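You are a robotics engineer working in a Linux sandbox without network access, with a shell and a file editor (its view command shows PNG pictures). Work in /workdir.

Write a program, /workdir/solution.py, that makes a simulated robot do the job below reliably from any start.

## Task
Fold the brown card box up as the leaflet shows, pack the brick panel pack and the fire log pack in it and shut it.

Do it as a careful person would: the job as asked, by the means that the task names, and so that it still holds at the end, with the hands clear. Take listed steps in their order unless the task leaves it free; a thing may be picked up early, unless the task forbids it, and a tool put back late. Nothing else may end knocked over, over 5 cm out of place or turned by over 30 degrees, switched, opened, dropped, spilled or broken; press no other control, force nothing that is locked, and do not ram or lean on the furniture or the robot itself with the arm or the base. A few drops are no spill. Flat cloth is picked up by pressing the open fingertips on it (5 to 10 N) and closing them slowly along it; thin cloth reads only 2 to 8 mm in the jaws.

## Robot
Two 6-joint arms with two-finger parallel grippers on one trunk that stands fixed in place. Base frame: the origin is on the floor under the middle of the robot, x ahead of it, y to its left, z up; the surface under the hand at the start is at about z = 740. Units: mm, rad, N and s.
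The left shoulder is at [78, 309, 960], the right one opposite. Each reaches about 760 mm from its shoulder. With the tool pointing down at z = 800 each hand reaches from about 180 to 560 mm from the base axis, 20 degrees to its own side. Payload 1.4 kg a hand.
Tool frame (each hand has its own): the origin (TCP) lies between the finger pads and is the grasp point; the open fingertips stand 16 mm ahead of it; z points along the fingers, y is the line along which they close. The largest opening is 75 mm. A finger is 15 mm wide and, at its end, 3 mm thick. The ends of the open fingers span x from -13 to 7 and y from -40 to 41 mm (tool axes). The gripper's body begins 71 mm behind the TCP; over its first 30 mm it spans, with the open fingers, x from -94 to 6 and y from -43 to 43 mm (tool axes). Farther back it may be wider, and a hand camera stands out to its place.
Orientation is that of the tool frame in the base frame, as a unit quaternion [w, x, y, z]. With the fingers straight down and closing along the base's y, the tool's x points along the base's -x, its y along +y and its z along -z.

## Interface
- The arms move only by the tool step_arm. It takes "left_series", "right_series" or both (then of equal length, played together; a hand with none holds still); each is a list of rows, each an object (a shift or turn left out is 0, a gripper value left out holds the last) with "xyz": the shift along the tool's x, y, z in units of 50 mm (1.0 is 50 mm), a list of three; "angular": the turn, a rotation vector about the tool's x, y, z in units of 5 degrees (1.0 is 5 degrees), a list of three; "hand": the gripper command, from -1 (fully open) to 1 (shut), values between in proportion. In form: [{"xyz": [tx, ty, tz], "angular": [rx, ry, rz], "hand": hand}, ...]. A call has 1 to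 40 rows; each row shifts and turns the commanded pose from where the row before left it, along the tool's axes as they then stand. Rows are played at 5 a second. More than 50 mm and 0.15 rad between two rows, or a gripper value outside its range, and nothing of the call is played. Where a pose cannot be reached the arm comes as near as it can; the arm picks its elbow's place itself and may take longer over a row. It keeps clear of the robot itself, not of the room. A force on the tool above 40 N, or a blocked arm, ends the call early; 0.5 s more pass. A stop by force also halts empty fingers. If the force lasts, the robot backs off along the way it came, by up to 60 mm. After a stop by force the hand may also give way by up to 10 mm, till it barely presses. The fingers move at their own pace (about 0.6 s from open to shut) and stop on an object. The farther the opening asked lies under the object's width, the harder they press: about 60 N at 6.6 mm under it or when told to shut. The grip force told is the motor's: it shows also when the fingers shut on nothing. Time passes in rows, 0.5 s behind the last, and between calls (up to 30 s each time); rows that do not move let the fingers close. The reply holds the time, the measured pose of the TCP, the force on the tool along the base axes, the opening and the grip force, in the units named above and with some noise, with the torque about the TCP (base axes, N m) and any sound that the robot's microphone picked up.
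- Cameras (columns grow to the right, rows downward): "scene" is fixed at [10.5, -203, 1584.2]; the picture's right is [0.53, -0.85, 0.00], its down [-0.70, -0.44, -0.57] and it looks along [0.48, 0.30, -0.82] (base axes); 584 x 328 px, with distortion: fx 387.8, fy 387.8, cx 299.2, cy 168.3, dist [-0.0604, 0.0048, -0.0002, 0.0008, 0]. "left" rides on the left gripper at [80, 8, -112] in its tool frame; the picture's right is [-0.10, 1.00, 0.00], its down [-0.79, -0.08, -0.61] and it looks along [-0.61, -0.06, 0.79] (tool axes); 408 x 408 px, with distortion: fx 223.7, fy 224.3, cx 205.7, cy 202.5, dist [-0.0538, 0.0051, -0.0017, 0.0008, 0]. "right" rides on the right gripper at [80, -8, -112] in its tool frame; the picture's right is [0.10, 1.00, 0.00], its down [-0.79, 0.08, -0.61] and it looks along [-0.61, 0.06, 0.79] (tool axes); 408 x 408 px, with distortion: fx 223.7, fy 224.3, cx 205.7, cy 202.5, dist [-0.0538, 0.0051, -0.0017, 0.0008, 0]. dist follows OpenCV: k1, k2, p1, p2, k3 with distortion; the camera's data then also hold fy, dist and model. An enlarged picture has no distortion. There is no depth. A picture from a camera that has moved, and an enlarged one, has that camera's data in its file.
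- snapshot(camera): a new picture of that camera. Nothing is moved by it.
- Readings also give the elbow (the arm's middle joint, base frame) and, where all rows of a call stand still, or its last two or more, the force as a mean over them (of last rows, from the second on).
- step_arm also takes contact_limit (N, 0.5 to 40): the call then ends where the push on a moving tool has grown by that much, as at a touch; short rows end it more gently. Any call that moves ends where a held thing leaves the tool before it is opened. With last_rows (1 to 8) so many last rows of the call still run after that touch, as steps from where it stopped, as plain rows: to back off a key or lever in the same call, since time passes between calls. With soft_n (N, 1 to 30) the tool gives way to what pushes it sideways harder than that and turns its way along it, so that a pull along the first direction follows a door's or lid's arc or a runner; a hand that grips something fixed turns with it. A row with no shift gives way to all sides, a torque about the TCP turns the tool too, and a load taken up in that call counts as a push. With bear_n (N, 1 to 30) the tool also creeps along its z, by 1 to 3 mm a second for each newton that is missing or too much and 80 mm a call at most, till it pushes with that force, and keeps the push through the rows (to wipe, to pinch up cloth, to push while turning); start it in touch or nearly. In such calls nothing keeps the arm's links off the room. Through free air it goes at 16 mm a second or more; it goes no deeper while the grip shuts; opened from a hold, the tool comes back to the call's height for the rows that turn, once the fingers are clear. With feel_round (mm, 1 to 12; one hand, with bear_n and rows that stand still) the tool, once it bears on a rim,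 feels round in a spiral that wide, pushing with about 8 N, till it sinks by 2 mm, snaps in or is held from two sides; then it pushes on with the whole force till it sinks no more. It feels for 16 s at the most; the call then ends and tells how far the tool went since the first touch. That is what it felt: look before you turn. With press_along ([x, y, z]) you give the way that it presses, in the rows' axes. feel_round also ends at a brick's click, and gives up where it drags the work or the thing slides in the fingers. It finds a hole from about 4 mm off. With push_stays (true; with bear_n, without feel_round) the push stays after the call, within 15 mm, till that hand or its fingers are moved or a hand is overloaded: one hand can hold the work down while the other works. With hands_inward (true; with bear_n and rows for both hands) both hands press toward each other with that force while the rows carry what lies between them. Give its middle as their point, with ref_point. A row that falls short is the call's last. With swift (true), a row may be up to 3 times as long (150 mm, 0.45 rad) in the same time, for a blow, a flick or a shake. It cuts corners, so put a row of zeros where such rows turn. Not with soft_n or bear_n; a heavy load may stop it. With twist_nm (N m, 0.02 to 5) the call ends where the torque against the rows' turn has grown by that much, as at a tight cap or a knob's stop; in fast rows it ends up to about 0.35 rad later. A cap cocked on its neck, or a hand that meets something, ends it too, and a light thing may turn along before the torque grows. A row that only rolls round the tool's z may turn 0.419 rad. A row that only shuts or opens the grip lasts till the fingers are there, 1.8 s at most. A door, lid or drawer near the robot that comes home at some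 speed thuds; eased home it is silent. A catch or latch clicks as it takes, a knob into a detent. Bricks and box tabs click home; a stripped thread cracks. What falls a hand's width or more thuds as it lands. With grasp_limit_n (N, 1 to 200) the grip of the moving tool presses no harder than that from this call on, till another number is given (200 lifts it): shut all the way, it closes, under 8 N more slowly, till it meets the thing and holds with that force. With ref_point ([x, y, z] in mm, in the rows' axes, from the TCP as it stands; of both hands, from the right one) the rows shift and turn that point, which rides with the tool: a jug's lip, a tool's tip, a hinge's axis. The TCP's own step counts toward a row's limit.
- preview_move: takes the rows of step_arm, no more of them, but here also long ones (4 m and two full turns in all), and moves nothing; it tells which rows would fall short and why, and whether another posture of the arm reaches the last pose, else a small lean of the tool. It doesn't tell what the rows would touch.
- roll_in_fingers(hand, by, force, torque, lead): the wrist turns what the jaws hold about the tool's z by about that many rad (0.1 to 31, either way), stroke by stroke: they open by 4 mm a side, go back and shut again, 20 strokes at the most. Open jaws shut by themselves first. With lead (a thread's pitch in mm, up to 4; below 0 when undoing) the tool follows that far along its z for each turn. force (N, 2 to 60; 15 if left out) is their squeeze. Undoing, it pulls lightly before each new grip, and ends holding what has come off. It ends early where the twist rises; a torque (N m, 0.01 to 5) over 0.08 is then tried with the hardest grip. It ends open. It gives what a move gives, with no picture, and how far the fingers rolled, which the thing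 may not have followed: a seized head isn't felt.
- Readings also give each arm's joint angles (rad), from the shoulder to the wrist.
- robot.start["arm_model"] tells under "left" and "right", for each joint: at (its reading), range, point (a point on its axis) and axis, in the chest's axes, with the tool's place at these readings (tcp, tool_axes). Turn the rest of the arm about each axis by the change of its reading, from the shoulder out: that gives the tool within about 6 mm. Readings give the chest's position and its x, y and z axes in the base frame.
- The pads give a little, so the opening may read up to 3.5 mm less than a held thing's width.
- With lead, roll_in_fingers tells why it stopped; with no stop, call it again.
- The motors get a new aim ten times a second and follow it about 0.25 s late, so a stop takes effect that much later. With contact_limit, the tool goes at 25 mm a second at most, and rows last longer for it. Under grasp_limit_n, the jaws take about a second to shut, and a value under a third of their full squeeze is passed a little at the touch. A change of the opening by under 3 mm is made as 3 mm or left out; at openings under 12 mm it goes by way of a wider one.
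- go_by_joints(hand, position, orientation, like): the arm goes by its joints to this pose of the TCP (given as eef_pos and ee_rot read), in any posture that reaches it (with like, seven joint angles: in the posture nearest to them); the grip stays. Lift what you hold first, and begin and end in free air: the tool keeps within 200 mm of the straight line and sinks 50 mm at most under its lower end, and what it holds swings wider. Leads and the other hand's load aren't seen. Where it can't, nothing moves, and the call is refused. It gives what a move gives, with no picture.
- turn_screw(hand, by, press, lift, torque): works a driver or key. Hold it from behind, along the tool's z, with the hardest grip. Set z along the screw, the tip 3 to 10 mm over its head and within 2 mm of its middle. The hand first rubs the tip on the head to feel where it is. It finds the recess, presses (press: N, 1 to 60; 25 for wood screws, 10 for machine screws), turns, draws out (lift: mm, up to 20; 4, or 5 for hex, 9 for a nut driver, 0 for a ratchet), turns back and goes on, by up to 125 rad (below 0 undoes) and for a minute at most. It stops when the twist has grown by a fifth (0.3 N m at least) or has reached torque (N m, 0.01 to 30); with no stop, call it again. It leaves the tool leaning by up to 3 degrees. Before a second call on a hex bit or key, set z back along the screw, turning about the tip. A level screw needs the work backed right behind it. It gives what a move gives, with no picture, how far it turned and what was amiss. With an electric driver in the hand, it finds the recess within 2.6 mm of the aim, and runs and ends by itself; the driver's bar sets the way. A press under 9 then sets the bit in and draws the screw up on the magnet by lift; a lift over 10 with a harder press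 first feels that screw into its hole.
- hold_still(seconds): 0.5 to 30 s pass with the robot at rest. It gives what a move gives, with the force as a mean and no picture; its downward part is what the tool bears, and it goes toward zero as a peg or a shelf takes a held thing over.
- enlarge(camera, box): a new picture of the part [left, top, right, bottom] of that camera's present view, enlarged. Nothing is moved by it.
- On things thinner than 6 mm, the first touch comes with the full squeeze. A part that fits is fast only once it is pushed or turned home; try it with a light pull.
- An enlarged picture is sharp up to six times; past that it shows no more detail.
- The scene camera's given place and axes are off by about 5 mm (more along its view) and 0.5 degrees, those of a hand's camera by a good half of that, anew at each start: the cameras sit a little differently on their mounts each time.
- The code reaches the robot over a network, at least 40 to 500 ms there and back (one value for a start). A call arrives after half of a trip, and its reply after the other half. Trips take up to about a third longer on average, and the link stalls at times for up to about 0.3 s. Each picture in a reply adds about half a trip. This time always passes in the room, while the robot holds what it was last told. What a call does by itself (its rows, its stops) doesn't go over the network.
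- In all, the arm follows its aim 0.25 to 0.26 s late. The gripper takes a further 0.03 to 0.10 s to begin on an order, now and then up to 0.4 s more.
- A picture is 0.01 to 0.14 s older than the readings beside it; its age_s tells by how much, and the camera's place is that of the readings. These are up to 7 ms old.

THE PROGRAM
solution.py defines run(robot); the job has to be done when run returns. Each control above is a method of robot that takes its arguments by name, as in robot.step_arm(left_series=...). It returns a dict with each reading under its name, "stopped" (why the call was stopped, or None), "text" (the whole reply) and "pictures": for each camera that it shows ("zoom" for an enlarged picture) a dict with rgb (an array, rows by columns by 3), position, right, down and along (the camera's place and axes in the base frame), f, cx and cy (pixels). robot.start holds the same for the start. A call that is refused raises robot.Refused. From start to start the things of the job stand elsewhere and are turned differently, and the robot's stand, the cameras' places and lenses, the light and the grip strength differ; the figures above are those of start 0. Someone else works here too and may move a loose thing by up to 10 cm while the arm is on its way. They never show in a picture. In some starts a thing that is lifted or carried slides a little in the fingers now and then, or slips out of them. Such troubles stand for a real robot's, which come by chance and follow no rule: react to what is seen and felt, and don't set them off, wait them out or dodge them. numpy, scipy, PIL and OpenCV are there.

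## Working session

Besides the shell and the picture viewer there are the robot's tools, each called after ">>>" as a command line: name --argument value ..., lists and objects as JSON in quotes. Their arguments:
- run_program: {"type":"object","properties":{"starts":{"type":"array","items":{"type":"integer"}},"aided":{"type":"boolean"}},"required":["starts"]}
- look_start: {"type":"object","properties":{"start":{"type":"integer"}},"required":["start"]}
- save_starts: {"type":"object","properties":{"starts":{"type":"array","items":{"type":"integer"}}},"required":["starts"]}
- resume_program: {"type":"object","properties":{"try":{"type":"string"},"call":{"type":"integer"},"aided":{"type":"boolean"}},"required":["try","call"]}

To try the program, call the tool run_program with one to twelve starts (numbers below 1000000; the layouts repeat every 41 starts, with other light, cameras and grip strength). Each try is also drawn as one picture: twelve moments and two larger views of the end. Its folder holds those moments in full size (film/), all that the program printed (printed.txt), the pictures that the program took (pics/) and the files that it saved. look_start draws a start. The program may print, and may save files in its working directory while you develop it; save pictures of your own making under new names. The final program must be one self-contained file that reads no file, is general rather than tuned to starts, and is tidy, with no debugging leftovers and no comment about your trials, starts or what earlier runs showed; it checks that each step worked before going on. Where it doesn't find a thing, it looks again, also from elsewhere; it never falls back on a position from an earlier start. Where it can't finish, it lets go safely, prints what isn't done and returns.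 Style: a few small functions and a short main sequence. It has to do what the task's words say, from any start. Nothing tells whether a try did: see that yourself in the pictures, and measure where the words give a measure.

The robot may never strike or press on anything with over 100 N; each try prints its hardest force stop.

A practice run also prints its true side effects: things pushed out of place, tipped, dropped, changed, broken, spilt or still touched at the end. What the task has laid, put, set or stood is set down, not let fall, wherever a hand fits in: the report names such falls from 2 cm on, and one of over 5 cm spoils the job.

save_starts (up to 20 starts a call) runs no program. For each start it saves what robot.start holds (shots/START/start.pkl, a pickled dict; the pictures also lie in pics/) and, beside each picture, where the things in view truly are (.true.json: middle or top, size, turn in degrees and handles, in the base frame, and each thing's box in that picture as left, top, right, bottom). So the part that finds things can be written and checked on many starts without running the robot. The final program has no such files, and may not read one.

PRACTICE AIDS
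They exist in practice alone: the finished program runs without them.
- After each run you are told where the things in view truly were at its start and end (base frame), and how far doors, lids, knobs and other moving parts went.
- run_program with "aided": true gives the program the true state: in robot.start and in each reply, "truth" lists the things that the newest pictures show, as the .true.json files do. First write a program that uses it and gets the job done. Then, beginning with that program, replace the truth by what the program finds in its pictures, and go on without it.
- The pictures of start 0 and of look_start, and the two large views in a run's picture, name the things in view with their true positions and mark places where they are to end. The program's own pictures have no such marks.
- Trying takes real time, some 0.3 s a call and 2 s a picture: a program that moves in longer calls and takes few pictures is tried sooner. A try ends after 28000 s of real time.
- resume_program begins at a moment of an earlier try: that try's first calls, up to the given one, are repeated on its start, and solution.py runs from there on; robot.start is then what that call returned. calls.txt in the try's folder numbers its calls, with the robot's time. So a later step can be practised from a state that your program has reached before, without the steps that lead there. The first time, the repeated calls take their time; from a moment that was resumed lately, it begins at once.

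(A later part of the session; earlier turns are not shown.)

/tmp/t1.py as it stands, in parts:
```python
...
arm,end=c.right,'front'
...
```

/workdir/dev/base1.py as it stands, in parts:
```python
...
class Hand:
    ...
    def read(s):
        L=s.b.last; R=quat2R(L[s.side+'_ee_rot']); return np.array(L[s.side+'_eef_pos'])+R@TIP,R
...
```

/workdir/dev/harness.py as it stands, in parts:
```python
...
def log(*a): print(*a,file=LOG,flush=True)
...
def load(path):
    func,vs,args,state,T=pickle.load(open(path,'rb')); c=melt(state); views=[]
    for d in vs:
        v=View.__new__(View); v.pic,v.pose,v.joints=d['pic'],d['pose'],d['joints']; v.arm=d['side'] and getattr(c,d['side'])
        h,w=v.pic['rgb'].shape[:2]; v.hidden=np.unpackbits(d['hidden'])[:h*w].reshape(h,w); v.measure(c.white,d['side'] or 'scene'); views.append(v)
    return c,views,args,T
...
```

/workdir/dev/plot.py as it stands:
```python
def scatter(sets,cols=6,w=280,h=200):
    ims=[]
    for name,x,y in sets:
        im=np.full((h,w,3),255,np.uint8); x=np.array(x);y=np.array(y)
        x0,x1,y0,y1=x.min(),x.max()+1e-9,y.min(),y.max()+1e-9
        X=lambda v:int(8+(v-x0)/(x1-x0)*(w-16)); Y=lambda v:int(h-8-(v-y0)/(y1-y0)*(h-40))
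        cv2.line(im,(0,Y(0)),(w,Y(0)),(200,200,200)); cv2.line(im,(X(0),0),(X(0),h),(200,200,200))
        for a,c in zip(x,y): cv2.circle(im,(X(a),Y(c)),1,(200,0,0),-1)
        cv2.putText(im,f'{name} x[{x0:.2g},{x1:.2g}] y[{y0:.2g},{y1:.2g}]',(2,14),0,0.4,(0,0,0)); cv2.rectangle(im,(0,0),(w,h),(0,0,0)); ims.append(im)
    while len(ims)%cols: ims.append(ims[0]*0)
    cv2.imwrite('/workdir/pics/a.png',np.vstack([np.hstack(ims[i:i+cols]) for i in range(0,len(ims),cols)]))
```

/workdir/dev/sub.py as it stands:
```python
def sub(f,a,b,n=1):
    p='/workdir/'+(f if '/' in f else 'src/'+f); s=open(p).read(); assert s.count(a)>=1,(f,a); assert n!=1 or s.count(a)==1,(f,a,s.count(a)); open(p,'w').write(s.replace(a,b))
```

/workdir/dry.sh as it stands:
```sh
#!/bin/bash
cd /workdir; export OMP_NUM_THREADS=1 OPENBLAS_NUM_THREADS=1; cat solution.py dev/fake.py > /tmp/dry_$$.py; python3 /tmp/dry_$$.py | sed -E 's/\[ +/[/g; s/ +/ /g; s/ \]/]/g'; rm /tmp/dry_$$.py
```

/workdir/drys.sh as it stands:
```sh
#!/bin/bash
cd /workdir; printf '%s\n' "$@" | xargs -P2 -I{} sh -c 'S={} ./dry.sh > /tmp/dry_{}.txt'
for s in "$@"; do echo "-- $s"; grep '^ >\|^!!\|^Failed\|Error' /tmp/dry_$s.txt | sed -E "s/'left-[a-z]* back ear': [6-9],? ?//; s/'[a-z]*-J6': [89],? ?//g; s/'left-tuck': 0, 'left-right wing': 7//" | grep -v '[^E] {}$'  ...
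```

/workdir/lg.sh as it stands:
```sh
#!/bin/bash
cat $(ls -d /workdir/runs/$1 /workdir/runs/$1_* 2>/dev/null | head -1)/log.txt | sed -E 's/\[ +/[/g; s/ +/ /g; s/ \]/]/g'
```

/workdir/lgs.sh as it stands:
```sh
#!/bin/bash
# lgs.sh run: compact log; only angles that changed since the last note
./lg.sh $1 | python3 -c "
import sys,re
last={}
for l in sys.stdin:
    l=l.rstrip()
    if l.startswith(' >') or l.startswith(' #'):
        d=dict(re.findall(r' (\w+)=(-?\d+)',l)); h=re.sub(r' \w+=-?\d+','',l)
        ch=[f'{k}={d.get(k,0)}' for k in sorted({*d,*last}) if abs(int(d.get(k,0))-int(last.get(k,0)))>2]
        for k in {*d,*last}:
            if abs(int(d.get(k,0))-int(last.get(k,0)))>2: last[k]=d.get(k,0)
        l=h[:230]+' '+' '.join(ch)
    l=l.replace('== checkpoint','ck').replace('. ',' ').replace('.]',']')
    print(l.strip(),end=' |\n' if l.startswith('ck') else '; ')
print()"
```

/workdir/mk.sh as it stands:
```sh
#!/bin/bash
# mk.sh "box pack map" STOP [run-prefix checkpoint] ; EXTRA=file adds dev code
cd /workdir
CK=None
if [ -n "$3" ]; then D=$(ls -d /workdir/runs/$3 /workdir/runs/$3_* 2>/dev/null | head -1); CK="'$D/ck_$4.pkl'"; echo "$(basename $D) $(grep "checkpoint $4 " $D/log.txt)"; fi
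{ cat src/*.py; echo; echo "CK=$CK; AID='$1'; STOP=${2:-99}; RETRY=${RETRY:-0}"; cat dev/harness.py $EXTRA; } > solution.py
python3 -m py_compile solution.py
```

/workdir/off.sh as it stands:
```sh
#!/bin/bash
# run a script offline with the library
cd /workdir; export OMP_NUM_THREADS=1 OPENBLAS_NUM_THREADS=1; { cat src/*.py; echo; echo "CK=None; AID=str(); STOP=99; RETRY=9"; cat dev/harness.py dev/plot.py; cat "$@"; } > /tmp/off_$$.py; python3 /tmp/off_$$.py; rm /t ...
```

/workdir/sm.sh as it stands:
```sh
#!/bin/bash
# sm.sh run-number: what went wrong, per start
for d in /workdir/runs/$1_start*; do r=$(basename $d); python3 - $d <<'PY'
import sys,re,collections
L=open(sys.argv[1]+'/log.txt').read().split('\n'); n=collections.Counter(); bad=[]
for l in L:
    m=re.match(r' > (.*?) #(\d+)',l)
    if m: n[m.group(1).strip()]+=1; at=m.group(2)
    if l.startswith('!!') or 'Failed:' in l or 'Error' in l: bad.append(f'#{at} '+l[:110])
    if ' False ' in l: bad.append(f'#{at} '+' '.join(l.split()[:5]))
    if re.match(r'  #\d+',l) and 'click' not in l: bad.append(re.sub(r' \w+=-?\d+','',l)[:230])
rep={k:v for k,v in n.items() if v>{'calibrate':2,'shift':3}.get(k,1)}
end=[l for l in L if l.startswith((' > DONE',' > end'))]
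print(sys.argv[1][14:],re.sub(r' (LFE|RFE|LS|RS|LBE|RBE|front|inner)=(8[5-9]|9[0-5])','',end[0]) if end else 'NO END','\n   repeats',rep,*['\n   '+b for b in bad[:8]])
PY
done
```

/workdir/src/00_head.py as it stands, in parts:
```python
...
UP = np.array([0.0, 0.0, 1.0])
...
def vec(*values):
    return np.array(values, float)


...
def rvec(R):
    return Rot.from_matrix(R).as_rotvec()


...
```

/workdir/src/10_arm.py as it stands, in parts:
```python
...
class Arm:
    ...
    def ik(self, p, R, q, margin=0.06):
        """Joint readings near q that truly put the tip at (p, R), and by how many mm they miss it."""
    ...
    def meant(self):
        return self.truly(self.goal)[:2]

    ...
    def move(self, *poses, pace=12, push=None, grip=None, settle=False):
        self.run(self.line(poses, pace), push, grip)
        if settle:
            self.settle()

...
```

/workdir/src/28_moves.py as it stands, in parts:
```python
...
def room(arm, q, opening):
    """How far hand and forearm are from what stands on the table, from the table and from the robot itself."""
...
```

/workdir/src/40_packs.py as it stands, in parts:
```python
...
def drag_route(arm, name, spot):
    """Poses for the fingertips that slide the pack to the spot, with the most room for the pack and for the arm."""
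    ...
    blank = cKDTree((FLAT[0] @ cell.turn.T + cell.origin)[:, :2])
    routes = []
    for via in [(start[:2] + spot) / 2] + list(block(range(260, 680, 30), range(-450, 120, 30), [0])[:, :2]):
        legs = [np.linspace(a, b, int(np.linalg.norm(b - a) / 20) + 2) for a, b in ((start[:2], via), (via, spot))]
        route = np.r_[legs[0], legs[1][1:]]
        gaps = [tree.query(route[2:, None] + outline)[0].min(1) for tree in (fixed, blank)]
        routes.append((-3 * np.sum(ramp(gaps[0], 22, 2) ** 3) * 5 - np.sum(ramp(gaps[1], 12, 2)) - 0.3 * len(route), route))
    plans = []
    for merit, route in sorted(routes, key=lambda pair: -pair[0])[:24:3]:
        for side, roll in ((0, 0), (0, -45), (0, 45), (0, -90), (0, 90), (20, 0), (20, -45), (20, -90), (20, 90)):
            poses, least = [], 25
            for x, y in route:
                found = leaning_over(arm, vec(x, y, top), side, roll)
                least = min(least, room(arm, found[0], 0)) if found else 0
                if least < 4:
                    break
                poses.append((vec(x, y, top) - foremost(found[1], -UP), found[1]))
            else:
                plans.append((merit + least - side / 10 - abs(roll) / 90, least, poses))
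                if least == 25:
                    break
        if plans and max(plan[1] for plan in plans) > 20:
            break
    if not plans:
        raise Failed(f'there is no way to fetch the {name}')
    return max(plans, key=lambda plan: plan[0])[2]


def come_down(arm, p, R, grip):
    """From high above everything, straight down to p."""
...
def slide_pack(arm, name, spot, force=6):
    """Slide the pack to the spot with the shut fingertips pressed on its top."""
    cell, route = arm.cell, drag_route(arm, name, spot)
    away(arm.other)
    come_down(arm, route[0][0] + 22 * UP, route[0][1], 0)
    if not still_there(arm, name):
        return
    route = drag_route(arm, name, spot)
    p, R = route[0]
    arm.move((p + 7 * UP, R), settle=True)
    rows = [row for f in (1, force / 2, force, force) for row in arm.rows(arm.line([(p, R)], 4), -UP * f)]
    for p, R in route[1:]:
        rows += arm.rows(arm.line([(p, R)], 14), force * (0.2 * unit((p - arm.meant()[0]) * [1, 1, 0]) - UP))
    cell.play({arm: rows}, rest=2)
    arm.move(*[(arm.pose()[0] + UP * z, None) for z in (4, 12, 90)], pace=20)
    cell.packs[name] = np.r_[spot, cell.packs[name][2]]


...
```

```bash
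cd /workdir; cat > /tmp/e1.py <<'EOF'
exec(open('dev/sub.py').read())
sub('src/40_packs.py','''    for merit, route in sorted(routes, key=lambda pair: -pair[0])[:24:3]:
''','''    for rank, (merit, route) in enumerate(sorted(routes, key=lambda pair: -pair[0])[:120:3]):
''')
sub('src/40_packs.py','''        if plans and max(plan[1] for plan in plans) > 20:
''','''        if plans and max(plan[1] for plan in plans) > 20 - 1.5 * max(0, rank - 6):
''')
sub('src/40_packs.py','''    route = drag_route(arm, name, spot)
    p, R = route[0]
    arm.move((p + 7 * UP, R), settle=True)
''','''    route = drag_route(arm, name, spot)
    p, R = route[0]
    if np.linalg.norm(rvec(R.T @ arm.meant()[1])) > 0.2:
        come_down(arm, p + 22 * UP, R, 0)
    arm.move((p + 7 * UP, R), settle=True)
''')
EOF
python3 /tmp/e1.py
cat > dev/h2.py <<'EOF'
c=load('/workdir/runs/073_start4/v011_pack.pkl')[0]; arm=c.right; name='fire log pack'
for xy in ((683,-135),(687,-140.5),(691.5,-143),(686.5,-139)):
    c.packs[name]=vec(*xy,64); t=time.time()
    try:
        r=drag_route(arm,name,vec(325,-330)); log(xy,f'{time.time()-t:.1f}s',min(room(arm,arm.ik(p,R,arm.rest)[0],0) for p,R in r),*[p[:2].round() for p,R in r[::3]])
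    except Failed as e: log(xy,e,time.time()-t)
EOF
./off.sh dev/h2.py
```

```text
(683, -135) 3.0s 25.827878161357503 [ 687. -131.] [ 630. -142.] [ 574. -154.] [ 516. -166.] [ 448. -181.] [ 391. -193.] [ 333. -205.] [ 316. -242.] [ 319. -293.]
(687, -140.5) 5.8s 27.60189307598498 [ 692. -141.] [ 634. -148.] [ 572. -160.] [ 513. -167.] [ 453. -174.] [ 394. -180.] [ 351. -204.] [ 341. -261.] [ 330. -318.]
(691.5, -143) 1.7s 17.5264109673634 [ 694. -147.] [ 637. -155.] [ 579. -164.] [ 516. -174.] [ 458. -183.] [ 415. -215.] [ 380. -260.] [ 345. -305.]
(686.5, -139) 5.8s 28.0986627001806 [ 692. -139.] [ 633. -146.] [ 572. -159.] [ 513. -166.] [ 453. -173.] [ 394. -180.] [ 351. -204.] [ 341. -261.] [ 330. -318.]
```

```bash
cd /workdir; ./mk.sh "box pack map" 99; time ./drys.sh 0 4 9 13 | grep -v ": 9}"; RETRY=12 ./mk.sh "" 99
```

```text
-- 0
 > calibrate {'hands': 23} (array([383.7, 62.5, 835.]), ['run', 'rise', 'post', 'away', 'looks_at_blank'])
 > DONE {}
-- 4
 > DONE {}
-- 9
 > calibrate {'hands': 21} (array([380.9, 96.1, 810.]), ['run', 'travel', 'looks_at_blank', 'calibrate', 'g'])
 > lift front {'left-right back ear': 5}
 > lift_front {'left-right back ear': 5}
 > roll_front {'left-right back ear': 5}
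 > lock_front {'hands': 24, } (array([318. , -27.2, 763.1]), ['run', 'travel', 'post', 'away', 'lock_front'])
 > DONE {}
-- 13
 > DONE {}
real	2m20.074s
user	4m30.055s
sys	0m0.365s
```

>>> run_program --starts '[4,0,8,11,12,13]' --aided true

```text
start 4: the program ran to its end; ended at 1806 s after 918 calls; force stops 0; side effects: none; picture: runs/074_start4/film.png
truly, at the start (base frame, mm): brown card box middle [333.0, 20.0, 741.0], turned -105.0 degrees; brick panel pack middle [416.0, -205.0, 748.0], turned -81.0 degrees; brown card box inside top [335.0, 19.0, 743.0], turned -105.0 degrees; fire log pack middle [683.0, -135.0, 748.0], turned -118.0 degrees; brass tie rod middle [505.0, -259.0, 836.0], turned 90.0 degrees; brown card box left side middle [359.0, 118.0, 741.0], turned to -0.0 degrees (shut 90.0, open 0.0); brown card box left front ear middle [272.0, 141.0, 741.0], turned to -0.0 degrees (shut 90.0, open 0.0); brown card box front wall middle [246.0, 43.0, 741.0], turned to -0.0 degrees (shut 90.0, open 0.0); brown card box wall top middle [218.0, 50.0, 741.0], turned to -0.0 degrees (shut 90.0, open 0.0); brown card box right back ear middle [393.0, -102.0, 741.0], turned to 0.0 degrees (shut 90.0, open 0.0); brown card box left back ear middle [446.0, 95.0, 741.0], turned to 0.0 degrees (shut 90.0, open 0.0); brown card box inner wall middle [191.0, 58.0, 741.0], turned to -0.0 degrees (shut 90.0, open 0.0); brown card box right lid wing middle [481.0, -114.0, 741.0], turned to 0.0 degrees (shut 90.0, open 0.0); brown card box back wall middle [420.0, -3.0, 741.0], turned to -0.0 degrees (shut 90.0, open 0.0); brown card box right side middle [307.0, -79.0, 741.0], turned to -0.0 degrees (shut 90.0, open 0.0); brown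 card box right front ear middle [220.0, -56.0, 741.0], turned to -0.0 degrees (shut 90.0, open 0.0)
truly, at the end (base frame, mm): brown card box middle [367.0, -16.0, 741.0], turned 0.0 degrees; brick panel pack middle [341.0, -9.0, 751.0], turned -89.0 degrees; brown card box inside top [367.0, -15.0, 743.0], turned 0.0 degrees; fire log pack middle [397.0, -9.0, 751.0], turned -91.0 degrees; brown card box lid flap middle [367.0, 118.0, 884.0], turned to 79.1 degrees (shut 90.0, open 0.0); brown card box left lid wing middle [296.0, 98.0, 827.0], turned to 94.3 degrees (shut 90.0, open 0.0); brown card box lid middle [367.0, 115.0, 818.0], turned to 45.1 degrees (shut 90.0, open 0.0); brown card box right lid wing middle [439.0, 98.0, 827.0], turned to 89.8 degrees (shut 90.0, open 0.0); brass tie rod middle [505.0, -259.0, 836.0], turned 90.0 degrees; brown card box left back ear middle [319.0, 44.0, 767.0], turned to 90.5 degrees (shut 90.0, open 0.0); brown card box back wall middle [367.0, 71.0, 752.0], turned to 24.4 degrees (shut 90.0, open 0.0); brown card box wall top middle [367.0, -77.0, 792.0], turned to 92.9 degrees (shut 90.0, open 0.0); brown card box right back ear middle [415.0, 44.0, 767.0], turned to 91.2 degrees (shut 90.0, open 0.0); brown card box left side middle [290.0, -16.0, 767.0], turned to 89.5 degrees (shut 90.0, open 0.0); brown card box front wall middle [367.0, -81.0, 767.0], turned to 89.5 degrees (shut 90.0, open 0.0); brown card box inner wall middle [367.0, -74.0, 767.0], turned to 86.3 degrees (shut 90.0, open 0.0)
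truly, parts that move: brown card box left side turns from 90 (shut) to 0 (open) degrees: -0 at the start, -0 to 146.1 on the way, 89.5 at the end; brown card box left front ear turns from 90 (shut) to 0 (open) degrees: -0 at the start, -27.6 to 150.4 on the way, 89.6 at the end; brown card box front wall turns from 90 (shut) to 0 (open) degrees: -0 at the start, -0.1 to 90.6 on the way, 89.5 at the end; brown card box wall top turns from 90 (shut) to 0 (open) degrees: -0 at the start, -0 to 98.5 on the way, 92.9 at the end; brown card box right back ear turns from 90 (shut) to 0 (open) degrees: 0 at the start, -24.6 to 157.4 on the way, 91.2 at the end; brown card box left back ear turns from 90 (shut) to 0 (open) degrees: 0 at the start, -27.5 to 156.3 on the way, 90.5 at the end; brown card box inner wall turns from 90 (shut) to 0 (open) degrees: -0 at the start, -0 to 104.1 on the way, 86.3 at the end; brown card box right lid wing turns from 90 (shut) to 0 (open) degrees: 0 at the start, 0 to 151.9 on the way, 89.8 at the end

start 0: the program ran to its end; ended at 1618 s after 864 calls; force stops 0; side effects: none; picture: runs/074_start0/film.png
truly, at the start (base frame, mm): brown card box middle [400.0, 26.0, 741.0], turned -66.0 degrees; brick panel pack middle [437.0, -188.0, 748.0], turned -82.0 degrees; brown card box inside top [402.0, 27.0, 743.0], turned -66.0 degrees; fire log pack middle [567.0, -209.0, 748.0], turned -74.0 degrees; brass tie rod middle [555.0, -309.0, 836.0], turned 90.0 degrees; brown card box right front ear middle [359.0, -103.0, 741.0], turned to -0.0 degrees (shut 90.0, open 0.0); brown card box right side middle [441.0, -67.0, 741.0], turned to -0.0 degrees (shut 90.0, open 0.0); stair tread middle [532.0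, -420.0, 773.0], turned 96.0 degrees; brown card box inner wall middle [265.0, -32.0, 741.0], turned to -0.0 degrees (shut 90.0, open 0.0); brown card box wall top middle [292.0, -21.0, 741.0], turned to -0.0 degrees (shut 90.0, open 0.0); stair tread middle [653.0, -307.0, 773.0], turned 84.0 degrees; brown card box front wall middle [318.0, -10.0, 741.0], turned to -0.0 degrees (shut 90.0, open 0.0); brown card box right back ear middle [523.0, -31.0, 741.0], turned to 0.0 degrees (shut 90.0, open 0.0); brown card box left back ear middle [441.0, 156.0, 741.0], turned to 0.0 degrees (shut 90.0, open 0.0); brown card box left lid wing middle [526.0, 181.0, 741.0], turned to 0.0 degrees (shut 90.0, open 0.0); brown card box back wall middle [483.0, 62.0, 741.0], turned to -0.0 degrees (shut 90.0, open 0.0)
truly, at the end (base frame, mm): brown card box inside top [378.0, -63.0, 743.0], turned -2.0 degrees; brown card box wall top middle [376.0, -126.0, 793.0], turned to 90.2 degrees (shut 90.0, open 0.0); brown card box front wall middle [376.0, -129.0, 767.0], turned to 89.4 degrees (shut 90.0, open 0.0); brown card box lid middle [378.0, -58.0, 790.0], turned to 95.1 degrees (shut 90.0, open 0.0); brown card box inner wall middle [377.0, -122.0, 767.0], turned to 89.0 degrees (shut 90.0, open 0.0); brown card box lid flap middle [377.0, -117.0, 766.0], turned to 84.6 degrees (shut 90.0, open 0.0); brown card box left lid wing middle [306.0, -58.0, 771.0], turned to 89.6 degrees (shut 90.0, open 0.0); brown card box left side middle [301.0, -63.0, 767.0], turned to 89.7 degrees (shut 90.0, open 0.0); brass tie rod middle [555.0, -309.0, 836.0], turned 90.0 degrees; brown card box right side middle [455.0, -67.0, 767.0], turned to 89.7 degrees (shut 90.0, open 0.0);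 brown card box back wall middle [380.0, 1.0, 767.0], turned to 87.7 degrees (shut 90.0, open 0.0)
truly, parts that move: brown card box right front ear turns from 90 (shut) to 0 (open) degrees: -0 at the start, -26.6 to 149.4 on the way, 89.6 at the end; brown card box right side turns from 90 (shut) to 0 (open) degrees: -0 at the start, -0 to 145.8 on the way, 89.7 at the end; brown card box inner wall turns from 90 (shut) to 0 (open) degrees: -0 at the start, -0.1 to 106.7 on the way, 89 at the end; brown card box wall top turns from 90 (shut) to 0 (open) degrees: -0 at the start, -0 to 98.5 on the way, 90.2 at the end; brown card box front wall turns from 90 (shut) to 0 (open) degrees: -0 at the start, -0.1 to 90.5 on the way, 89.4 at the end; brown card box right back ear turns from 90 (shut) to 0 (open) degrees: 0 at the start, -26.5 to 159.6 on the way, 89.5 at the end; brown card box left back ear turns from 90 (shut) to 0 (open) degrees: 0 at the start, -14.1 to 165.2 on the way, 89.5 at the end; brown card box left lid wing turns from 90 (shut) to 0 (open) degrees: 0 at the start, 0 to 152.4 on the way, 89.6 at the end

start 8: the program ran to its end; ended at 1572 s after 855 calls; force stops 0; side effects: none; picture: runs/074_start8/film.png
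truly, at the start (base frame, mm): brown card box middle [393.0, 23.0, 741.0], turned -66.0 degrees; brick panel pack middle [552.0, -165.0, 748.0], turned 154.0 degrees; brown card box inside top [394.0, 24.0, 743.0], turned -66.0 degrees; fire log pack middle [591.0, -49.0, 748.0], turned 102.0 degrees; brown card box left side middle [351.0, 116.0, 741.0], turned to -0.0 degrees (shut 90.0, open 0.0); brown card box left front ear middle [269.0, 79.0, 741.0], turned to -0.0 degrees (shut 90.0, open 0.0); brown card box left back ear middle [432.0, 153.0, 741.0], turned to 0.0 degrees (shut 90.0, open 0.0); brown card box front wall middle [311.0, -14.0, 741.0], turned to -0.0 degrees (shut 90.0, open 0.0); brown card box wall top middle [285.0, -26.0, 741.0], turned to -0.0 degrees (shut 90.0, open 0.0); brown card box inner wall middle [259.0, -38.0, 741.0], turned to -0.0 degrees (shut 90.0, open 0.0); brown card box back wall middle [475.0, 60.0, 741.0], turned to -0.0 degrees (shut 90.0, open 0.0); brown card box left lid wing middle [517.0, 179.0, 741.0], turned to 0.0 degrees (shut 90.0, open 0.0); brown card box right side middle [435.0, -70.0, 741.0], turned to -0.0 degrees (shut 90.0, open 0.0); brown card box right front ear middle [353.0, -107.0, 741.0], turned to -0.0 degrees (shut 90.0, open 0.0); brown card box lid middle [552.0, 95.0, 741.0], turned to -0.0 degrees (shut 90.0, open 0.0); brown card box right back ear middle [516.0, -33.0, 741.0], turned to 0.0 degrees (shut 90.0, open 0.0)
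truly, at the end (base frame, mm): brown card box wall top middle [379.0, -83.0, 793.0], turned to 90.5 degrees (shut 90.0, open 0.0); brass tie rod middle [505.0, -259.0, 836.0], turned 90.0 degrees; brown card box front wall middle [379.0, -86.0, 767.0], turned to 89.4 degrees (shut 90.0, open 0.0); brown card box inner wall middle [379.0, -79.0, 767.0], turned to 88.7 degrees (shut 90.0, open 0.0); brown card box lid flap middle [379.0, -75.0, 765.0], turned to 84.4 degrees (shut 90.0, open 0.0); brown card box lid middle [380.0, -15.0, 789.0], turned to 95.3 degrees (shut 90.0, open 0.0); brown card box left lid wing middle [309.0, -15.0, 770.0], turned to 92.1 degrees (shut 90.0, open 0.0); brown card box left side middle [303.0, -20.0, 767.0], turned to 89.8 degrees (shut 90.0, open 0.0); brown card box back wall middle [381.0, 43.0, 767.0], turned to 87.7 degrees (shut 90.0, open 0.0); brown card box right side middle [456.0, -23.0, 767.0], turned to 89.8 degrees (shut 90.0, open 0.0); stair tread middle [482.0, -370.0, 773.0], turned 96.0 degrees; stair tread middle [603.0, -257.0, 773.0], turned 84.0 degrees; stair tread middle [546.0, -368.0, 773.0], turned 95.0 degrees
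truly, parts that move: brown card box left side turns from 90 (shut) to 0 (open) degrees: -0 at the start, -0 to 145.3 on the way, 89.8 at the end; brown card box left front ear turns from 90 (shut) to 0 (open) degrees: -0 at the start, -25.1 to 150.3 on the way, 89.6 at the end; brown card box left back ear turns from 90 (shut) to 0 (open) degrees: 0 at the start, -25 to 160.1 on the way, 89.5 at the end; brown card box front wall turns from 90 (shut) to 0 (open) degrees: -0 at the start, -0.1 to 90.8 on the way, 89.4 at the end; brown card box wall top turns from 90 (shut) to 0 (open) degrees: -0 at the start, -0 to 98.4 on the way, 90.5 at the end; brown card box inner wall turns from 90 (shut) to 0 (open) degrees: -0 at the start, -0 to 103.8 on the way, 88.7 at the end; brown card box back wall turns from 90 (shut) to 0 (open) degrees: -0 at the start, -0.9 to 90.7 on the way, 87.7 at the end; brown card box left lid wing turns from 90 (shut) to 0 (open) degrees: 0 at the start, 0 to 157 on the way, 92.1 at the end

start 11: the program ran to its end; ended at 1393 s after 761 calls; force stops 0; side effects: none; picture: runs/074_start11/film.png
truly, at the start (base frame, mm): brown card box middle [421.0, 23.0, 741.0], turned -110.0 degrees; brick panel pack middle [457.0, -202.0, 748.0], turned 163.0 degrees; brown card box inside top [422.0, 23.0, 743.0], turned -110.0 degrees; fire log pack middle [694.0, -187.0, 748.0], turned 62.0 degrees; brass tie rod middle [555.0, -359.0, 836.0], turned 90.0 degrees; brown card box left front ear middle [371.0, 150.0, 741.0], turned to -0.0 degrees (shut 90.0, open 0.0); stair tread middle [532.0, -470.0, 773.0], turned 96.0 degrees; brown card box left side middle [456.0, 119.0, 741.0], turned to -0.0 degrees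 (shut 90.0, open 0.0); stair tread middle [596.0, -468.0, 773.0], turned 95.0 degrees
truly, at the end (base frame, mm): brown card box middle [361.0, -145.0, 742.0], turned 2.0 degrees; brick panel pack middle [322.0, -529.0, 748.0], turned 109.0 degrees; brown card box inside top [361.0, -143.0, 743.0], turned 2.0 degrees; fire log pack middle [310.0, -428.0, 748.0], turned 27.0 degrees; brown card box inner wall middle [363.0, -217.0, 798.0], turned to 68.8 degrees (shut 90.0, open 0.0); brown card box wall top middle [364.0, -240.0, 785.0], turned to 36.1 degrees (shut 90.0, open 0.0); brown card box left front ear middle [313.0, -208.0, 769.0], turned to 88.1 degrees (shut 90.0, open 0.0); brown card box left side middle [283.0, -147.0, 767.0], turned to 85.7 degrees (shut 90.0, open 0.0); brown card box left back ear middle [309.0, -79.0, 769.0], turned to 78.1 degrees (shut 90.0, open 0.0); brown card box front wall middle [363.0, -224.0, 762.0], turned to 52.1 degrees (shut 90.0, open 0.0); brown card box right front ear middle [414.0, -205.0, 771.0], turned to 87.8 degrees (shut 90.0, open 0.0); brown card box lid flap middle [354.0, 109.0, 742.0], turned to 0.5 degrees (shut 90.0, open 0.0); brown card box right back ear middle [411.0, -78.0, 771.0], turned to 81.2 degrees (shut 90.0, open 0.0); brown card box right side middle [441.0, -142.0, 767.0], turned to 82.0 degrees (shut 90.0, open 0.0); brown card box left lid wing middle [265.0, 30.0, 742.0], turned to 0.2 degrees (shut 90.0, open 0.0); brown card box back wall middle [358.0, -55.0, 742.0], turned to 0.4 degrees (shut 90.0, open 0.0)
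truly, parts that move: brown card box left front ear turns from 90 (shut) to 0 (open) degrees: -0 at the start, -19.9 to 150.3 on the way, 88.1 at the end; brown card box left side turns from 90 (shut) to 0 (open) degrees: -0 at the start, -0 to 143.4 on the way, 85.7 at the end; brown card box right side turns from 90 (shut) to 0 (open) degrees: -0 at the start, -0 to 137.3 on the way, 82 at the end; brown card box right front ear turns from 90 (shut) to 0 (open) degrees: -0 at the start, -5.7 to 149.8 on the way, 87.8 at the end; brown card box right back ear turns from 90 (shut) to 0 (open) degrees: 0 at the start, -5.7 to 139.9 on the way, 81.2 at the end; brown card box front wall turns from 90 (shut) to 0 (open) degrees: -0 at the start, -0 to 91.4 on the way, 52.1 at the end; brown card box wall top turns from 90 (shut) to 0 (open) degrees: -0 at the start, -0 to 74.5 on the way, 36.1 at the end; brown card box inner wall turns from 90 (shut) to 0 (open) degrees: -0 at the start, -0 to 116.5 on the way, 68.8 at the end

start 12: the program ran to its end; ended at 427 s after 241 calls; force stops 0; side effects: none; picture: runs/074_start12/film.png
truly, at the start (base frame, mm): brown card box middle [431.0, 138.0, 741.0], turned -92.0 degrees; brick panel pack middle [534.0, -63.0, 748.0], turned -72.0 degrees; brown card box inside top [433.0, 138.0, 743.0], turned -92.0 degrees; fire log pack middle [677.0, -37.0, 748.0], turned 92.0 degrees; brown card box front wall middle [341.0, 141.0, 741.0], turned to -0.0 degrees (shut 90.0, open 0.0); brown card box wall top middle [313.0, 142.0, 741.0], turned to -0.0 degrees (shut 90.0, open 0.0); brown card box left front ear middle [345.0, 243.0, 741.0], turned to -0.0 degrees (shut 90.0, open 0.0);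 brown card box inner wall middle [284.0, 144.0, 741.0], turned to -0.0 degrees (shut 90.0, open 0.0); brown card box left side middle [435.0, 240.0, 741.0], turned to -0.0 degrees (shut 90.0, open 0.0); brown card box right front ear middle [337.0, 39.0, 741.0], turned to -0.0 degrees (shut 90.0, open 0.0); brown card box right side middle [427.0, 36.0, 741.0], turned to -0.0 degrees (shut 90.0, open 0.0); brown card box back wall middle [521.0, 134.0, 741.0], turned to -0.0 degrees (shut 90.0, open 0.0); brown card box left back ear middle [524.0, 236.0, 741.0], turned to 0.0 degrees (shut 90.0, open 0.0); stair tread middle [483.0, -643.0, 773.0], turned -94.0 degrees; stair tread middle [482.0, -320.0, 773.0], turned 96.0 degrees; brown card box right back ear middle [516.0, 32.0, 741.0], turned to 0.0 degrees (shut 90.0, open 0.0)
truly, at the end (base frame, mm): brown card box middle [431.0, 138.0, 741.0], turned -92.0 degrees; brick panel pack middle [534.0, -63.0, 748.0], turned -72.0 degrees; brown card box inside top [433.0, 138.0, 743.0], turned -92.0 degrees; fire log pack middle [677.0, -37.0, 748.0], turned 92.0 degrees; brass tie rod middle [505.0, -209.0, 836.0], turned 90.0 degrees; stair tread middle [482.0, -320.0, 773.0], turned 96.0 degrees; brown card box left front ear middle [345.0, 243.0, 741.0], turned to -0.0 degrees (shut 90.0, open 0.0); stair tread middle [546.0, -318.0, 773.0], turned 95.0 degrees; brown card box left side middle [435.0, 240.0, 741.0], turned to -0.0 degrees (shut 90.0, open 0.0); brown card box wall top middle [313.0, 142.0, 741.0], turned to -0.0 degrees (shut 90.0, open 0.0); stair floor board middle [575.0, -480.0, 771.0], turned -90.0 degrees; brown card box inner wall middle [284.0, 144.0, 741.0], turned to -0.0 degrees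 (shut 90.0, open 0.0); brown card box front wall middle [341.0, 141.0, 741.0], turned to -0.0 degrees (shut 90.0, open 0.0); stair tread middle [483.0, -643.0, 773.0], turned -94.0 degrees; brown card box left back ear middle [524.0, 236.0, 741.0], turned to 0.0 degrees (shut 90.0, open 0.0); stair tread middle [611.0, -321.0, 773.0], turned 90.0 degrees
truly, parts that move: brown card box front wall turns from 90 (shut) to 0 (open) degrees: -0 at the start, -0 to -0 on the way, -0 at the end; brown card box wall top turns from 90 (shut) to 0 (open) degrees: -0 at the start, -0 to -0 on the way, -0 at the end; brown card box left front ear turns from 90 (shut) to 0 (open) degrees: -0 at the start, -0 to -0 on the way, -0 at the end; brown card box inner wall turns from 90 (shut) to 0 (open) degrees: -0 at the start, -0 to -0 on the way, -0 at the end; brown card box left side turns from 90 (shut) to 0 (open) degrees: -0 at the start, -0 to -0 on the way, -0 at the end; brown card box right front ear turns from 90 (shut) to 0 (open) degrees: -0 at the start, -0 to -0 on the way, -0 at the end; brown card box right side turns from 90 (shut) to 0 (open) degrees: -0 at the start, -0 to -0 on the way, -0 at the end; brown card box back wall turns from 90 (shut) to 0 (open) degrees: -0 at the start, -0 to -0 on the way, -0 at the end

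start 13: the program ran to its end; ended at 1697 s after 879 calls; force stops 0; side effects: none; picture: runs/074_start13/film.png
truly, at the start (base frame, mm): brown card box middle [416.0, 214.0, 741.0], turned -112.0 degrees; brick panel pack middle [484.0, -58.0, 748.0], turned 139.0 degrees; brown card box inside top [417.0, 213.0, 743.0], turned -112.0 degrees; fire log pack middle [728.0, 72.0, 748.0], turned 9.0 degrees; brown card box front wall middle [332.0, 247.0, 741.0], turned to -0.0 degrees (shut 90.0, open 0.0); brown card box wall top middle [305.0, 258.0, 741.0], turned to -0.0 degrees (shut 90.0, open 0.0); brown card box inner wall middle [279.0, 269.0, 741.0], turned to -0.0 degrees (shut 90.0, open 0.0); brown card box left front ear middle [370.0, 342.0, 741.0], turned to -0.0 degrees (shut 90.0, open 0.0); brown card box right front ear middle [294.0, 153.0, 741.0], turned to -0.0 degrees (shut 90.0, open 0.0); brown card box left side middle [453.0, 309.0, 741.0], turned to -0.0 degrees (shut 90.0, open 0.0); brown card box right side middle [378.0, 119.0, 741.0], turned to -0.0 degrees (shut 90.0, open 0.0); brown card box back wall middle [499.0, 181.0, 741.0], turned to -0.0 degrees (shut 90.0, open 0.0); brown card box left back ear middle [536.0, 276.0, 741.0], turned to 0.0 degrees (shut 90.0, open 0.0); brown card box right back ear middle [461.0, 86.0, 741.0], turned to 0.0 degrees (shut 90.0, open 0.0); stair tread middle [533.0, -592.0, 773.0], turned -94.0 degrees; stair tread middle [533.0, -270.0, 773.0], turned 96.0 degrees
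truly, at the end (base frame, mm): brown card box wall top middle [380.0, -30.0, 793.0], turned to 90.5 degrees (shut 90.0, open 0.0); brown card box front wall middle [380.0, -34.0, 767.0], turned to 89.4 degrees (shut 90.0, open 0.0); brown card box inner wall middle [380.0, -26.0, 767.0], turned to 88.7 degrees (shut 90.0, open 0.0); brown card box lid flap middle [380.0, -22.0, 768.0], turned to 85.6 degrees (shut 90.0, open 0.0); brown card box lid middle [380.0, 38.0, 791.0], turned to 94.1 degrees (shut 90.0, open 0.0); brass tie rod middle [555.0, -158.0, 836.0], turned 90.0 degrees; brown card box left lid wing middle [307.0, 35.0, 772.0], turned to 87.9 degrees (shut 90.0, open 0.0); brown card box left side middle [303.0, 31.0, 767.0], turned to 89.6 degrees (shut 90.0, open 0.0); brown card box back wall middle [380.0, 96.0, 767.0], turned to 87.6 degrees (shut 90.0, open 0.0); brown card box right side middle [457.0, 31.0, 767.0], turned to 89.6 degrees (shut 90.0, open 0.0); stair tread middle [533.0, -270.0, 773.0], turned 96.0 degrees; stair tread middle [596.0, -268.0, 773.0], turned 95.0 degrees; stair tread middle [653.0, -157.0, 773.0], turned 84.0 degrees
truly, parts that move: brown card box front wall turns from 90 (shut) to 0 (open) degrees: -0 at the start, -0.1 to 90.7 on the way, 89.4 at the end; brown card box wall top turns from 90 (shut) to 0 (open) degrees: -0 at the start, -0 to 98.4 on the way, 90.5 at the end; brown card box inner wall turns from 90 (shut) to 0 (open) degrees: -0 at the start, -0 to 107 on the way, 88.7 at the end; brown card box left front ear turns from 90 (shut) to 0 (open) degrees: -0 at the start, -25.9 to 149.9 on the way, 89.6 at the end; brown card box right front ear turns from 90 (shut) to 0 (open) degrees: -0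 at the start, -21.9 to 149.6 on the way, 89.6 at the end; brown card box left side turns from 90 (shut) to 0 (open) degrees: -0 at the start, -0 to 145.6 on the way, 89.6 at the end; brown card box right side turns from 90 (shut) to 0 (open) degrees: -0 at the start, -0 to 144.1 on the way, 89.6 at the end; brown card box back wall turns from 90 (shut) to 0 (open) degrees: -0 at the start, -2 to 90.6 on the way, 87.6 at the end
a move was stopped: out of reach
```

```bash
cd /workdir; ./sm.sh 074
```

```text
074_start0  > DONE #864 box(378,-65;88) back=88 LW=90 lid=95 RW=88 top=90 tuck=85 
   repeats {'survey': 2, 'slide_pack fire log pack': 2} 
   #114 pack v10 fire False 0.05 
   #123 pack v11 fire False 0.06
074_start11  > end #755 box(361,-145;92) front=52 inner=69 LBE=78 lid=1 RBE=81 RS=82 top=36 
   repeats {'lift right side': 2, 'shift': 5, 'roll_front': 5, 'lock_front': 5} 
   #749 <run_path>.Failed: the front and top and inner would not stay folded
074_start12  > end #235 box(431,138;-2)  
   repeats {'survey': 7, 'slide_pack brick panel pack': 6} 
   #97 pack v8 bric False 0.40 
   #108 pack v9 bric False 0.40 
   #123 pack v11 bric False 0.40 
   #131 pack v12 bric False 0.40 
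   #146 pack v14 bric False 0.39 
   #154 pack v15 bric False 0.39 
   #169 pack v17 bric False 0.41 
   #177 pack v18 bric False 0.40
074_start13  > DONE #879 box(380,31;90) back=88 LW=88 lid=94 RW=89 top=90 tuck=86 
   repeats {'survey': 2, 'slide_pack fire log pack': 2, 'put_in brick panel pack': 2} 
     #368 720s rise<fold_ear<attempt R[-59.1 -49.3 77.4] e[1.9 0.3 -7.6] w30.5 right hand out of reach, approached as far as the arm can: row 4 (row 4: the arm would meet the other arm; short by 6.0 mm and 0.0 rad) 
   #368 !! a move was stopped: out of reach 
   #761 pack v40 bric False 0.02
074_start4  > end #912 box(367,-16;90) back=24 LW=94 lid=45 RW=90 top=93 tuck=79 
   repeats {'drag': 2, 'shift': 4, 'lift left wing': 2, 'fold_wing left': 2} 
   #896 <run_path>.Failed: the box is not to be seen
074_start8  > DONE #855 box(380,-22;89) back=88 LW=92 lid=95 RW=89 top=90 tuck=84 
   repeats {'lift right side': 2}
```

```bash
cd /workdir; ./lgs.sh 074_start11 | cut -c1-900; echo; ./lgs.sh 074_start4 | tail -4 | cut -c1-900; grep -h " pack v" runs/07[34]*/log.txt | awk '{print $3,$4,$5}' | sort | uniq -c | awk '{printf "%s %s %s x%s; ",$2,$3,$4,$1}'
```

```text
box v1 0.61 d[-13.1 -3.4 1]; calib v2 11 1.23 d[6.5 2.5 -0.3]; > calibrate #74 box(421,23;-20); edge v3 [230 170 740]; > survey #89 box(421,23;-20); edge v4 [240 -440 740]; pack v5 bric True 0.67 [457 -202 163] d[10.5 -3.5 1]; pack v6 fire True 0.65 [694 -187 62] d[15.2 -4.5 -1.4]; map v7 14689 [555 -359]; pack v8 bric True 0.78 [457 -202 163] d[9.5 -3.5 -2]; > slide_pack brick panel pack #112 box(421,23;-20); pack v9 bric True 0.82 [322 -529 109] d[9.2 -6 -1.5]; pack v10 fire True 0.52 [694 -187 62] d[7.5 -3.5 -0.5]; > slide_pack fire log pack #136 box(421,23;-20); pack v11 fire True 0.79 [310 -428 27] d[8.2 -4.5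 0]; box v12 0.89 d[10.9 5.1 -0.1]; > drag #159 box(382,-3;-5); box v13 0.89 d[10.9 1.1 -0.5]; box v14 0.79 d[7.9 1.8 -0.5]; calib v15 12 1.44 d[8.7 0.4 -0.8]; > calibrate #236 box(382,-3;-5); ck 1 call 236 399s |
> lift right side #253 box(384,7;-3); > lift right side #265 box(384,7;-3) RS=16; > fold_side right #274 box(384,7;-3) RS=81; box v16 0.89 d[11.7 1.2 -0.3] RS=83/81; ck 2 call 281 482s |
> lift left side #295 box(384,7;-3) LS=25; > fold_side left #305 box(384,7;-3) LBE=-7 LFE=-7 LS=85; box v17 0.89 d[11.2 0.7 -0.3] LS=82/85; ck 3 call 312 544s |
> fold_ear left back #330 box(384,7;-3) LBE=80; box v18 0.89 d[10.7 1.2 -0.3] LBE=79/80; ck 4 call 337 600s |
> fold_ear right back #355 box(383,6;-3) RBE=83; box v19 0.88 d[11.2 0.7 -0.3] RBE=83/83; ck 5 call 362 657s |
> fold_ear right front #379 box(382,6;-3) RFE=89; box v20 0.88 d[10.2 1.1 -0] RFE=90/89; ck 6 call 386 716s |
> fold_ear left front #406 box(381,6;-3) LFE=89; box v21 0.89 d[11.1 2.2 -0.3] LFE=90/89; ck 7 call 413 778s |
> shift #425 box(363,-122;90); box v22 0.88 d[-1 -11 -0.2]; > lift front #450 box(363,-122;90) front=20; > lift_front #451 box(363,-122;90); box v23 0.88 d[-0.5 -11.5 0] front=19/20; ck 8 call 457 855s |
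> roll_front #479 box(363,-122;90) LS=88 RS=88 front=88 inner=73 top=73; > lock_front #496 box(361,-140;91 tilt12) inner=92 top=46; box v24 0.88 d[-0.1 -11 -0.2] front=51/52 top=70/41 inner=24/65; > shift #516 box(362,-122;90) LS=85 RS=82 front=52 inner=65 top=41; box v25 0.88 d[-0 -11 0.2]; > roll_front #547 box(362,-122;90) LS=88 RS=88 front=87 inner=88 top=57; > lock_front #563 box(362,-141;92 tilt13) inner=93 top=41; box v26 0.87 d[0.3 -10.5 -0.8] front=53/52 top=19/39 inner=84/69; > shift #582 box(363,-124;90) LS=85 RS=82 front=52 inner=68; box v27 0.87 d[-0.5 -11 0]; > roll_front #608 box(363,-124;90) LS=88 RS=88 front=87 inner=91 top=55; > lock_front #624 box(367,-142;91 tilt14) back=3 top=46; box v28 0.87 d[-0.6 -11 -0.5] front=51/52 top=60/40 inner=42/69; > shift #644 box(362,-121;90) LS=85 RS=82 back=0 front=52 inner=68 top=40; box v29 0.88 d[-1 -12 0]; > roll_front #672 box(36

pack v35 fire True 0.72 [311 -324 -141] d[6 -3 3.5]; > put_in fire log pack #763 box(370,-23;90); box v36 0.79 d[-1.5 -5 0]; pack v37 fire True 0.60 [400 -19 -91] d[5 -1 -1]; ck 16 call 776 1538s |
pack v38 bric True 0.81 [323 -432 -122] d[5 -3.5 -0.5]; > put_in brick panel pack #797 box(370,-23;90); box v39 0.71 d[-1.5 -4.5 0]; pack v40 bric True 0.82 [344 -19 -90] d[6 -2 -1.6]; ck 17 call 812 1602s |
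> raise_lid #832 box(369,-24;91 tilt1); box v41 0.71 d[-0 -4.5 -0.8] back=24/23; ck 18 call 838 1659s |
> shut_lid #876 box(372,-48;91) LBE=90 RBE=91 back=51 lid=48 tuck=64; box v42 0.79 d[-5.5 -3 -1] back=51/51 lid=46/48; > shift #896 box(367,-16;90) back=24 lid=45 tuck=79; box v43 0.56 d[32.3 -5 3.5]; box v44 0.59 d[38.2 -5.3 3.5]; box v45 0.47 d[30.1 -7.4 3.5]; ution.py", line 752, in look; raise Failed('the box is not to be seen'); <run_path>.Failed: the box is not to be seen; ; > end #912 box(367,-16;90); 
bric False 0.02 x1; bric False 0.13 x1; bric False 0.39 x3; bric False 0.40 x8; bric False 0.41 x1; bric True 0.43 x1; bric True 0.46 x1; bric True 0.47 x1; bric True 0.48 x1; bric True 0.49 x1; bric True 0.54 x1; bric True 0.56 x1; bric True 0.58 x2; bric True 0.60 x2; bric True 0.65 x1; bric True 0.66 x1; bric True 0.67 x3; bric True 0.68 x3; bric True 0.69 x4; bric True 0.70 x2; bric True 0.74 x1; bric True 0.75 x3; bric True 0.77 x2; bric True 0.78 x3; bric True 0.79 x2; bric True 0.80 x2; bric True 0.81 x3; bric True 0.82 x2; bric True 0.83 x4; bric True 0.84 x5; bric True 0.85 x4; bric True 0.86 x3; bric True 0.87 x2; fire False 0.05 x1; fire False 0.06 x2; fire True 0.39 x1; fire True 0.44 x1; fire True 0.45 x1; fire True 0.46 x1; fire True 0.47 x2; fire True 0.48 x1; fire True 0.52 x2; fire True 0.55 x1; fire True 0.57 x1; fire True 0.58 x2; fire True 0.59 x3; fire True 0.60 x3; fire True 0.62 x3; fire True 0.63 x2; fire True 0.64 x1; fire True 0.65 x1; fire True 0.66 x1; fire True 0.67 x1; fire True 0.68 x1; fire True 0.69 x3; fire True 0.70 x2; fire True 0.71 x3; fire True 0.72 x1; fire True 0.73 x5; fire True 0.75 x2; fire True 0.76 x1; fire True 0.77 x3; fire True 0.78 x2; fire True 0.79 x1; fire True 0.80 x1; fire True 0.81 x1; fire True 0.82 x1; fire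 True 0.83 x2; fire True 0.84 x1; 
```

```bash
cd /workdir; cat dev/v2.py; cat dev/v3.py; ls dev
```

```text
import glob
recs=sys.argv[1:] or os.environ['R'].split()
ims=[]
for r in recs:
    run_,n=r.split(':'); f=glob.glob(f'/workdir/runs/{run_}/v{int(n):03d}_pack.pkl')[0]
    c,views,(name,centre,reach),T=load(f); t=true_state(T)[2][name]
    P=grid(t,62,0.8); inbox=np.abs(c.local(vec(*t[:2],TABLE))[:2]).max()<64; P[...,2]+=PACKS[name][2]+THICK*inbox
    v=max(views,key=lambda v:v.values(np.ones_like(v.light),P).mean()/np.linalg.norm(v.pose[0]-P[70,70]))
    rgb=np.stack([v.values(v.pic['rgb'][...,k].astype(np.float32),P) for k in range(3)],-1).astype(np.uint8)
    L=v.values(v.likeness(name),P); L=np.stack([127+127*L]*3,-1).astype(np.uint8)
    o=((placed(pack_faces(name),t)[0][:,:2]-P[0,0,:2])/0.8).astype(np.int32); cv2.polylines(L,[o],True,(255,0,0))
    im=np.vstack([rgb,L]); im=np.ascontiguousarray(im); cv2.putText(im,r[-6:],(2,12),0,0.4,(0,0,255)); ims.append(im)
while len(ims)%7: ims.append(ims[0]*0)
cv2.imwrite('/workdir/pics/a.png',np.vstack([np.hstack(ims[i:i+7]) for i in range(0,len(ims),7)])[...,::-1])
import glob
for f in sorted(glob.glob(os.environ.get('G','/workdir/runs/*/v*_pack.pkl'))):
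    c,views,(name,centre,reach),T=load(f); t=true_state(T)[2].get(name)
    if t is None: continue
    c.packs.pop(name,None); r=REAL['locate_pack'](c,views,name,centre,reach); p=c.packs.get(name); s=c.seen
    if os.environ.get('NEG',1):
        for v in views:
            o=project(v.pic,np.vstack(placed(pack_faces('fire log pack' ),t))*1.0,v.pose); Q=block((-50,50),(-34,34),(0,20))
            if ((placed([Q],t)[0]-v.pose[0])@v.pose[1])[:,2].min()>10: cv2.fillConvexPoly(v.hidden,cv2.convexHull(project(v.pic,placed([Q],t)[0],v.pose).clip(-999,999).astype(np.int32)),1)
        REAL['locate_pack'](c,views,name,centre,max(reach,150))
    log(f[14:26],f[-12:-9],name[:4],len(views),f'{s:.2f} neg {c.seen:.2f}',None if p is None else np.r_[p[:2]-t[:2],(p[2]-t[2]+90)%180-90])
base0.py
base1.py
e1.py
e10.py
e2.py
e3.py
e4.py
e5.py
e6.py
e7.py
e8.py
e9.py
fake.py
fake_old.py
flatfit.py
g1.py
g2.py
h1.py
h2.py
harness.py
harness_old.py
kin.py
model.py
plot.py
s1.py
s2.py
s3.py
s4.py
s5.py
s6.py
s7.py
sheet.py
sub.py
v1.py
v2.py
v3.py
v4.py
v5.py
x1.py
x2.py
```

```bash
cd /workdir; R="074_start12:5 074_start12:8 074_start12:9 074_start12:11 073_start4:8 074_start11:5 074_start11:8" ./off.sh dev/v2.py; python3 -c "
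import cv2
a=cv2.imread('pics/a.png'); cv2.imwrite('pics/a.png',cv2.resize(a,None,fx=1.4,fy=1.4))"; ./lgs.sh 074_start12 | cut -c1-700
```

```text
box v1 0.64 d[0.5 -10 -1]; calib v2 12 0.82 d[-10.3 5.7 0.6]; > calibrate #82 box(431,138;-2); edge v3 [230 328 740]; > survey #97 box(431,138;-2); edge v4 [190 -440 740]; pack v5 bric True 0.69 [534 -63 -72] d[-2.5 7.2 1.5]; pack v6 fire True 0.57 [677 -37 92] d[3 11.5 -2]; map v7 32485 [505 -209]; pack v8 bric False 0.40 [531.5 -55.8 109.5]; > slide_pack brick panel pack #108 box(431,138;-2); pack v9 bric False 0.40 [531.5 -55.8 109.5]; > survey #123 box(431,138;-2); pack v10 bric True 0.69 [534 -63 -72] d[-1.5 8 0]; pack v11 bric False 0.40 [532.5 -55 108]; > slide_pack brick panel pack #131 box(431,138;-2); pack v12 bric False 0.40 [532.5 -55 108]; > survey #146 box(431,138;-2); pack v13
```

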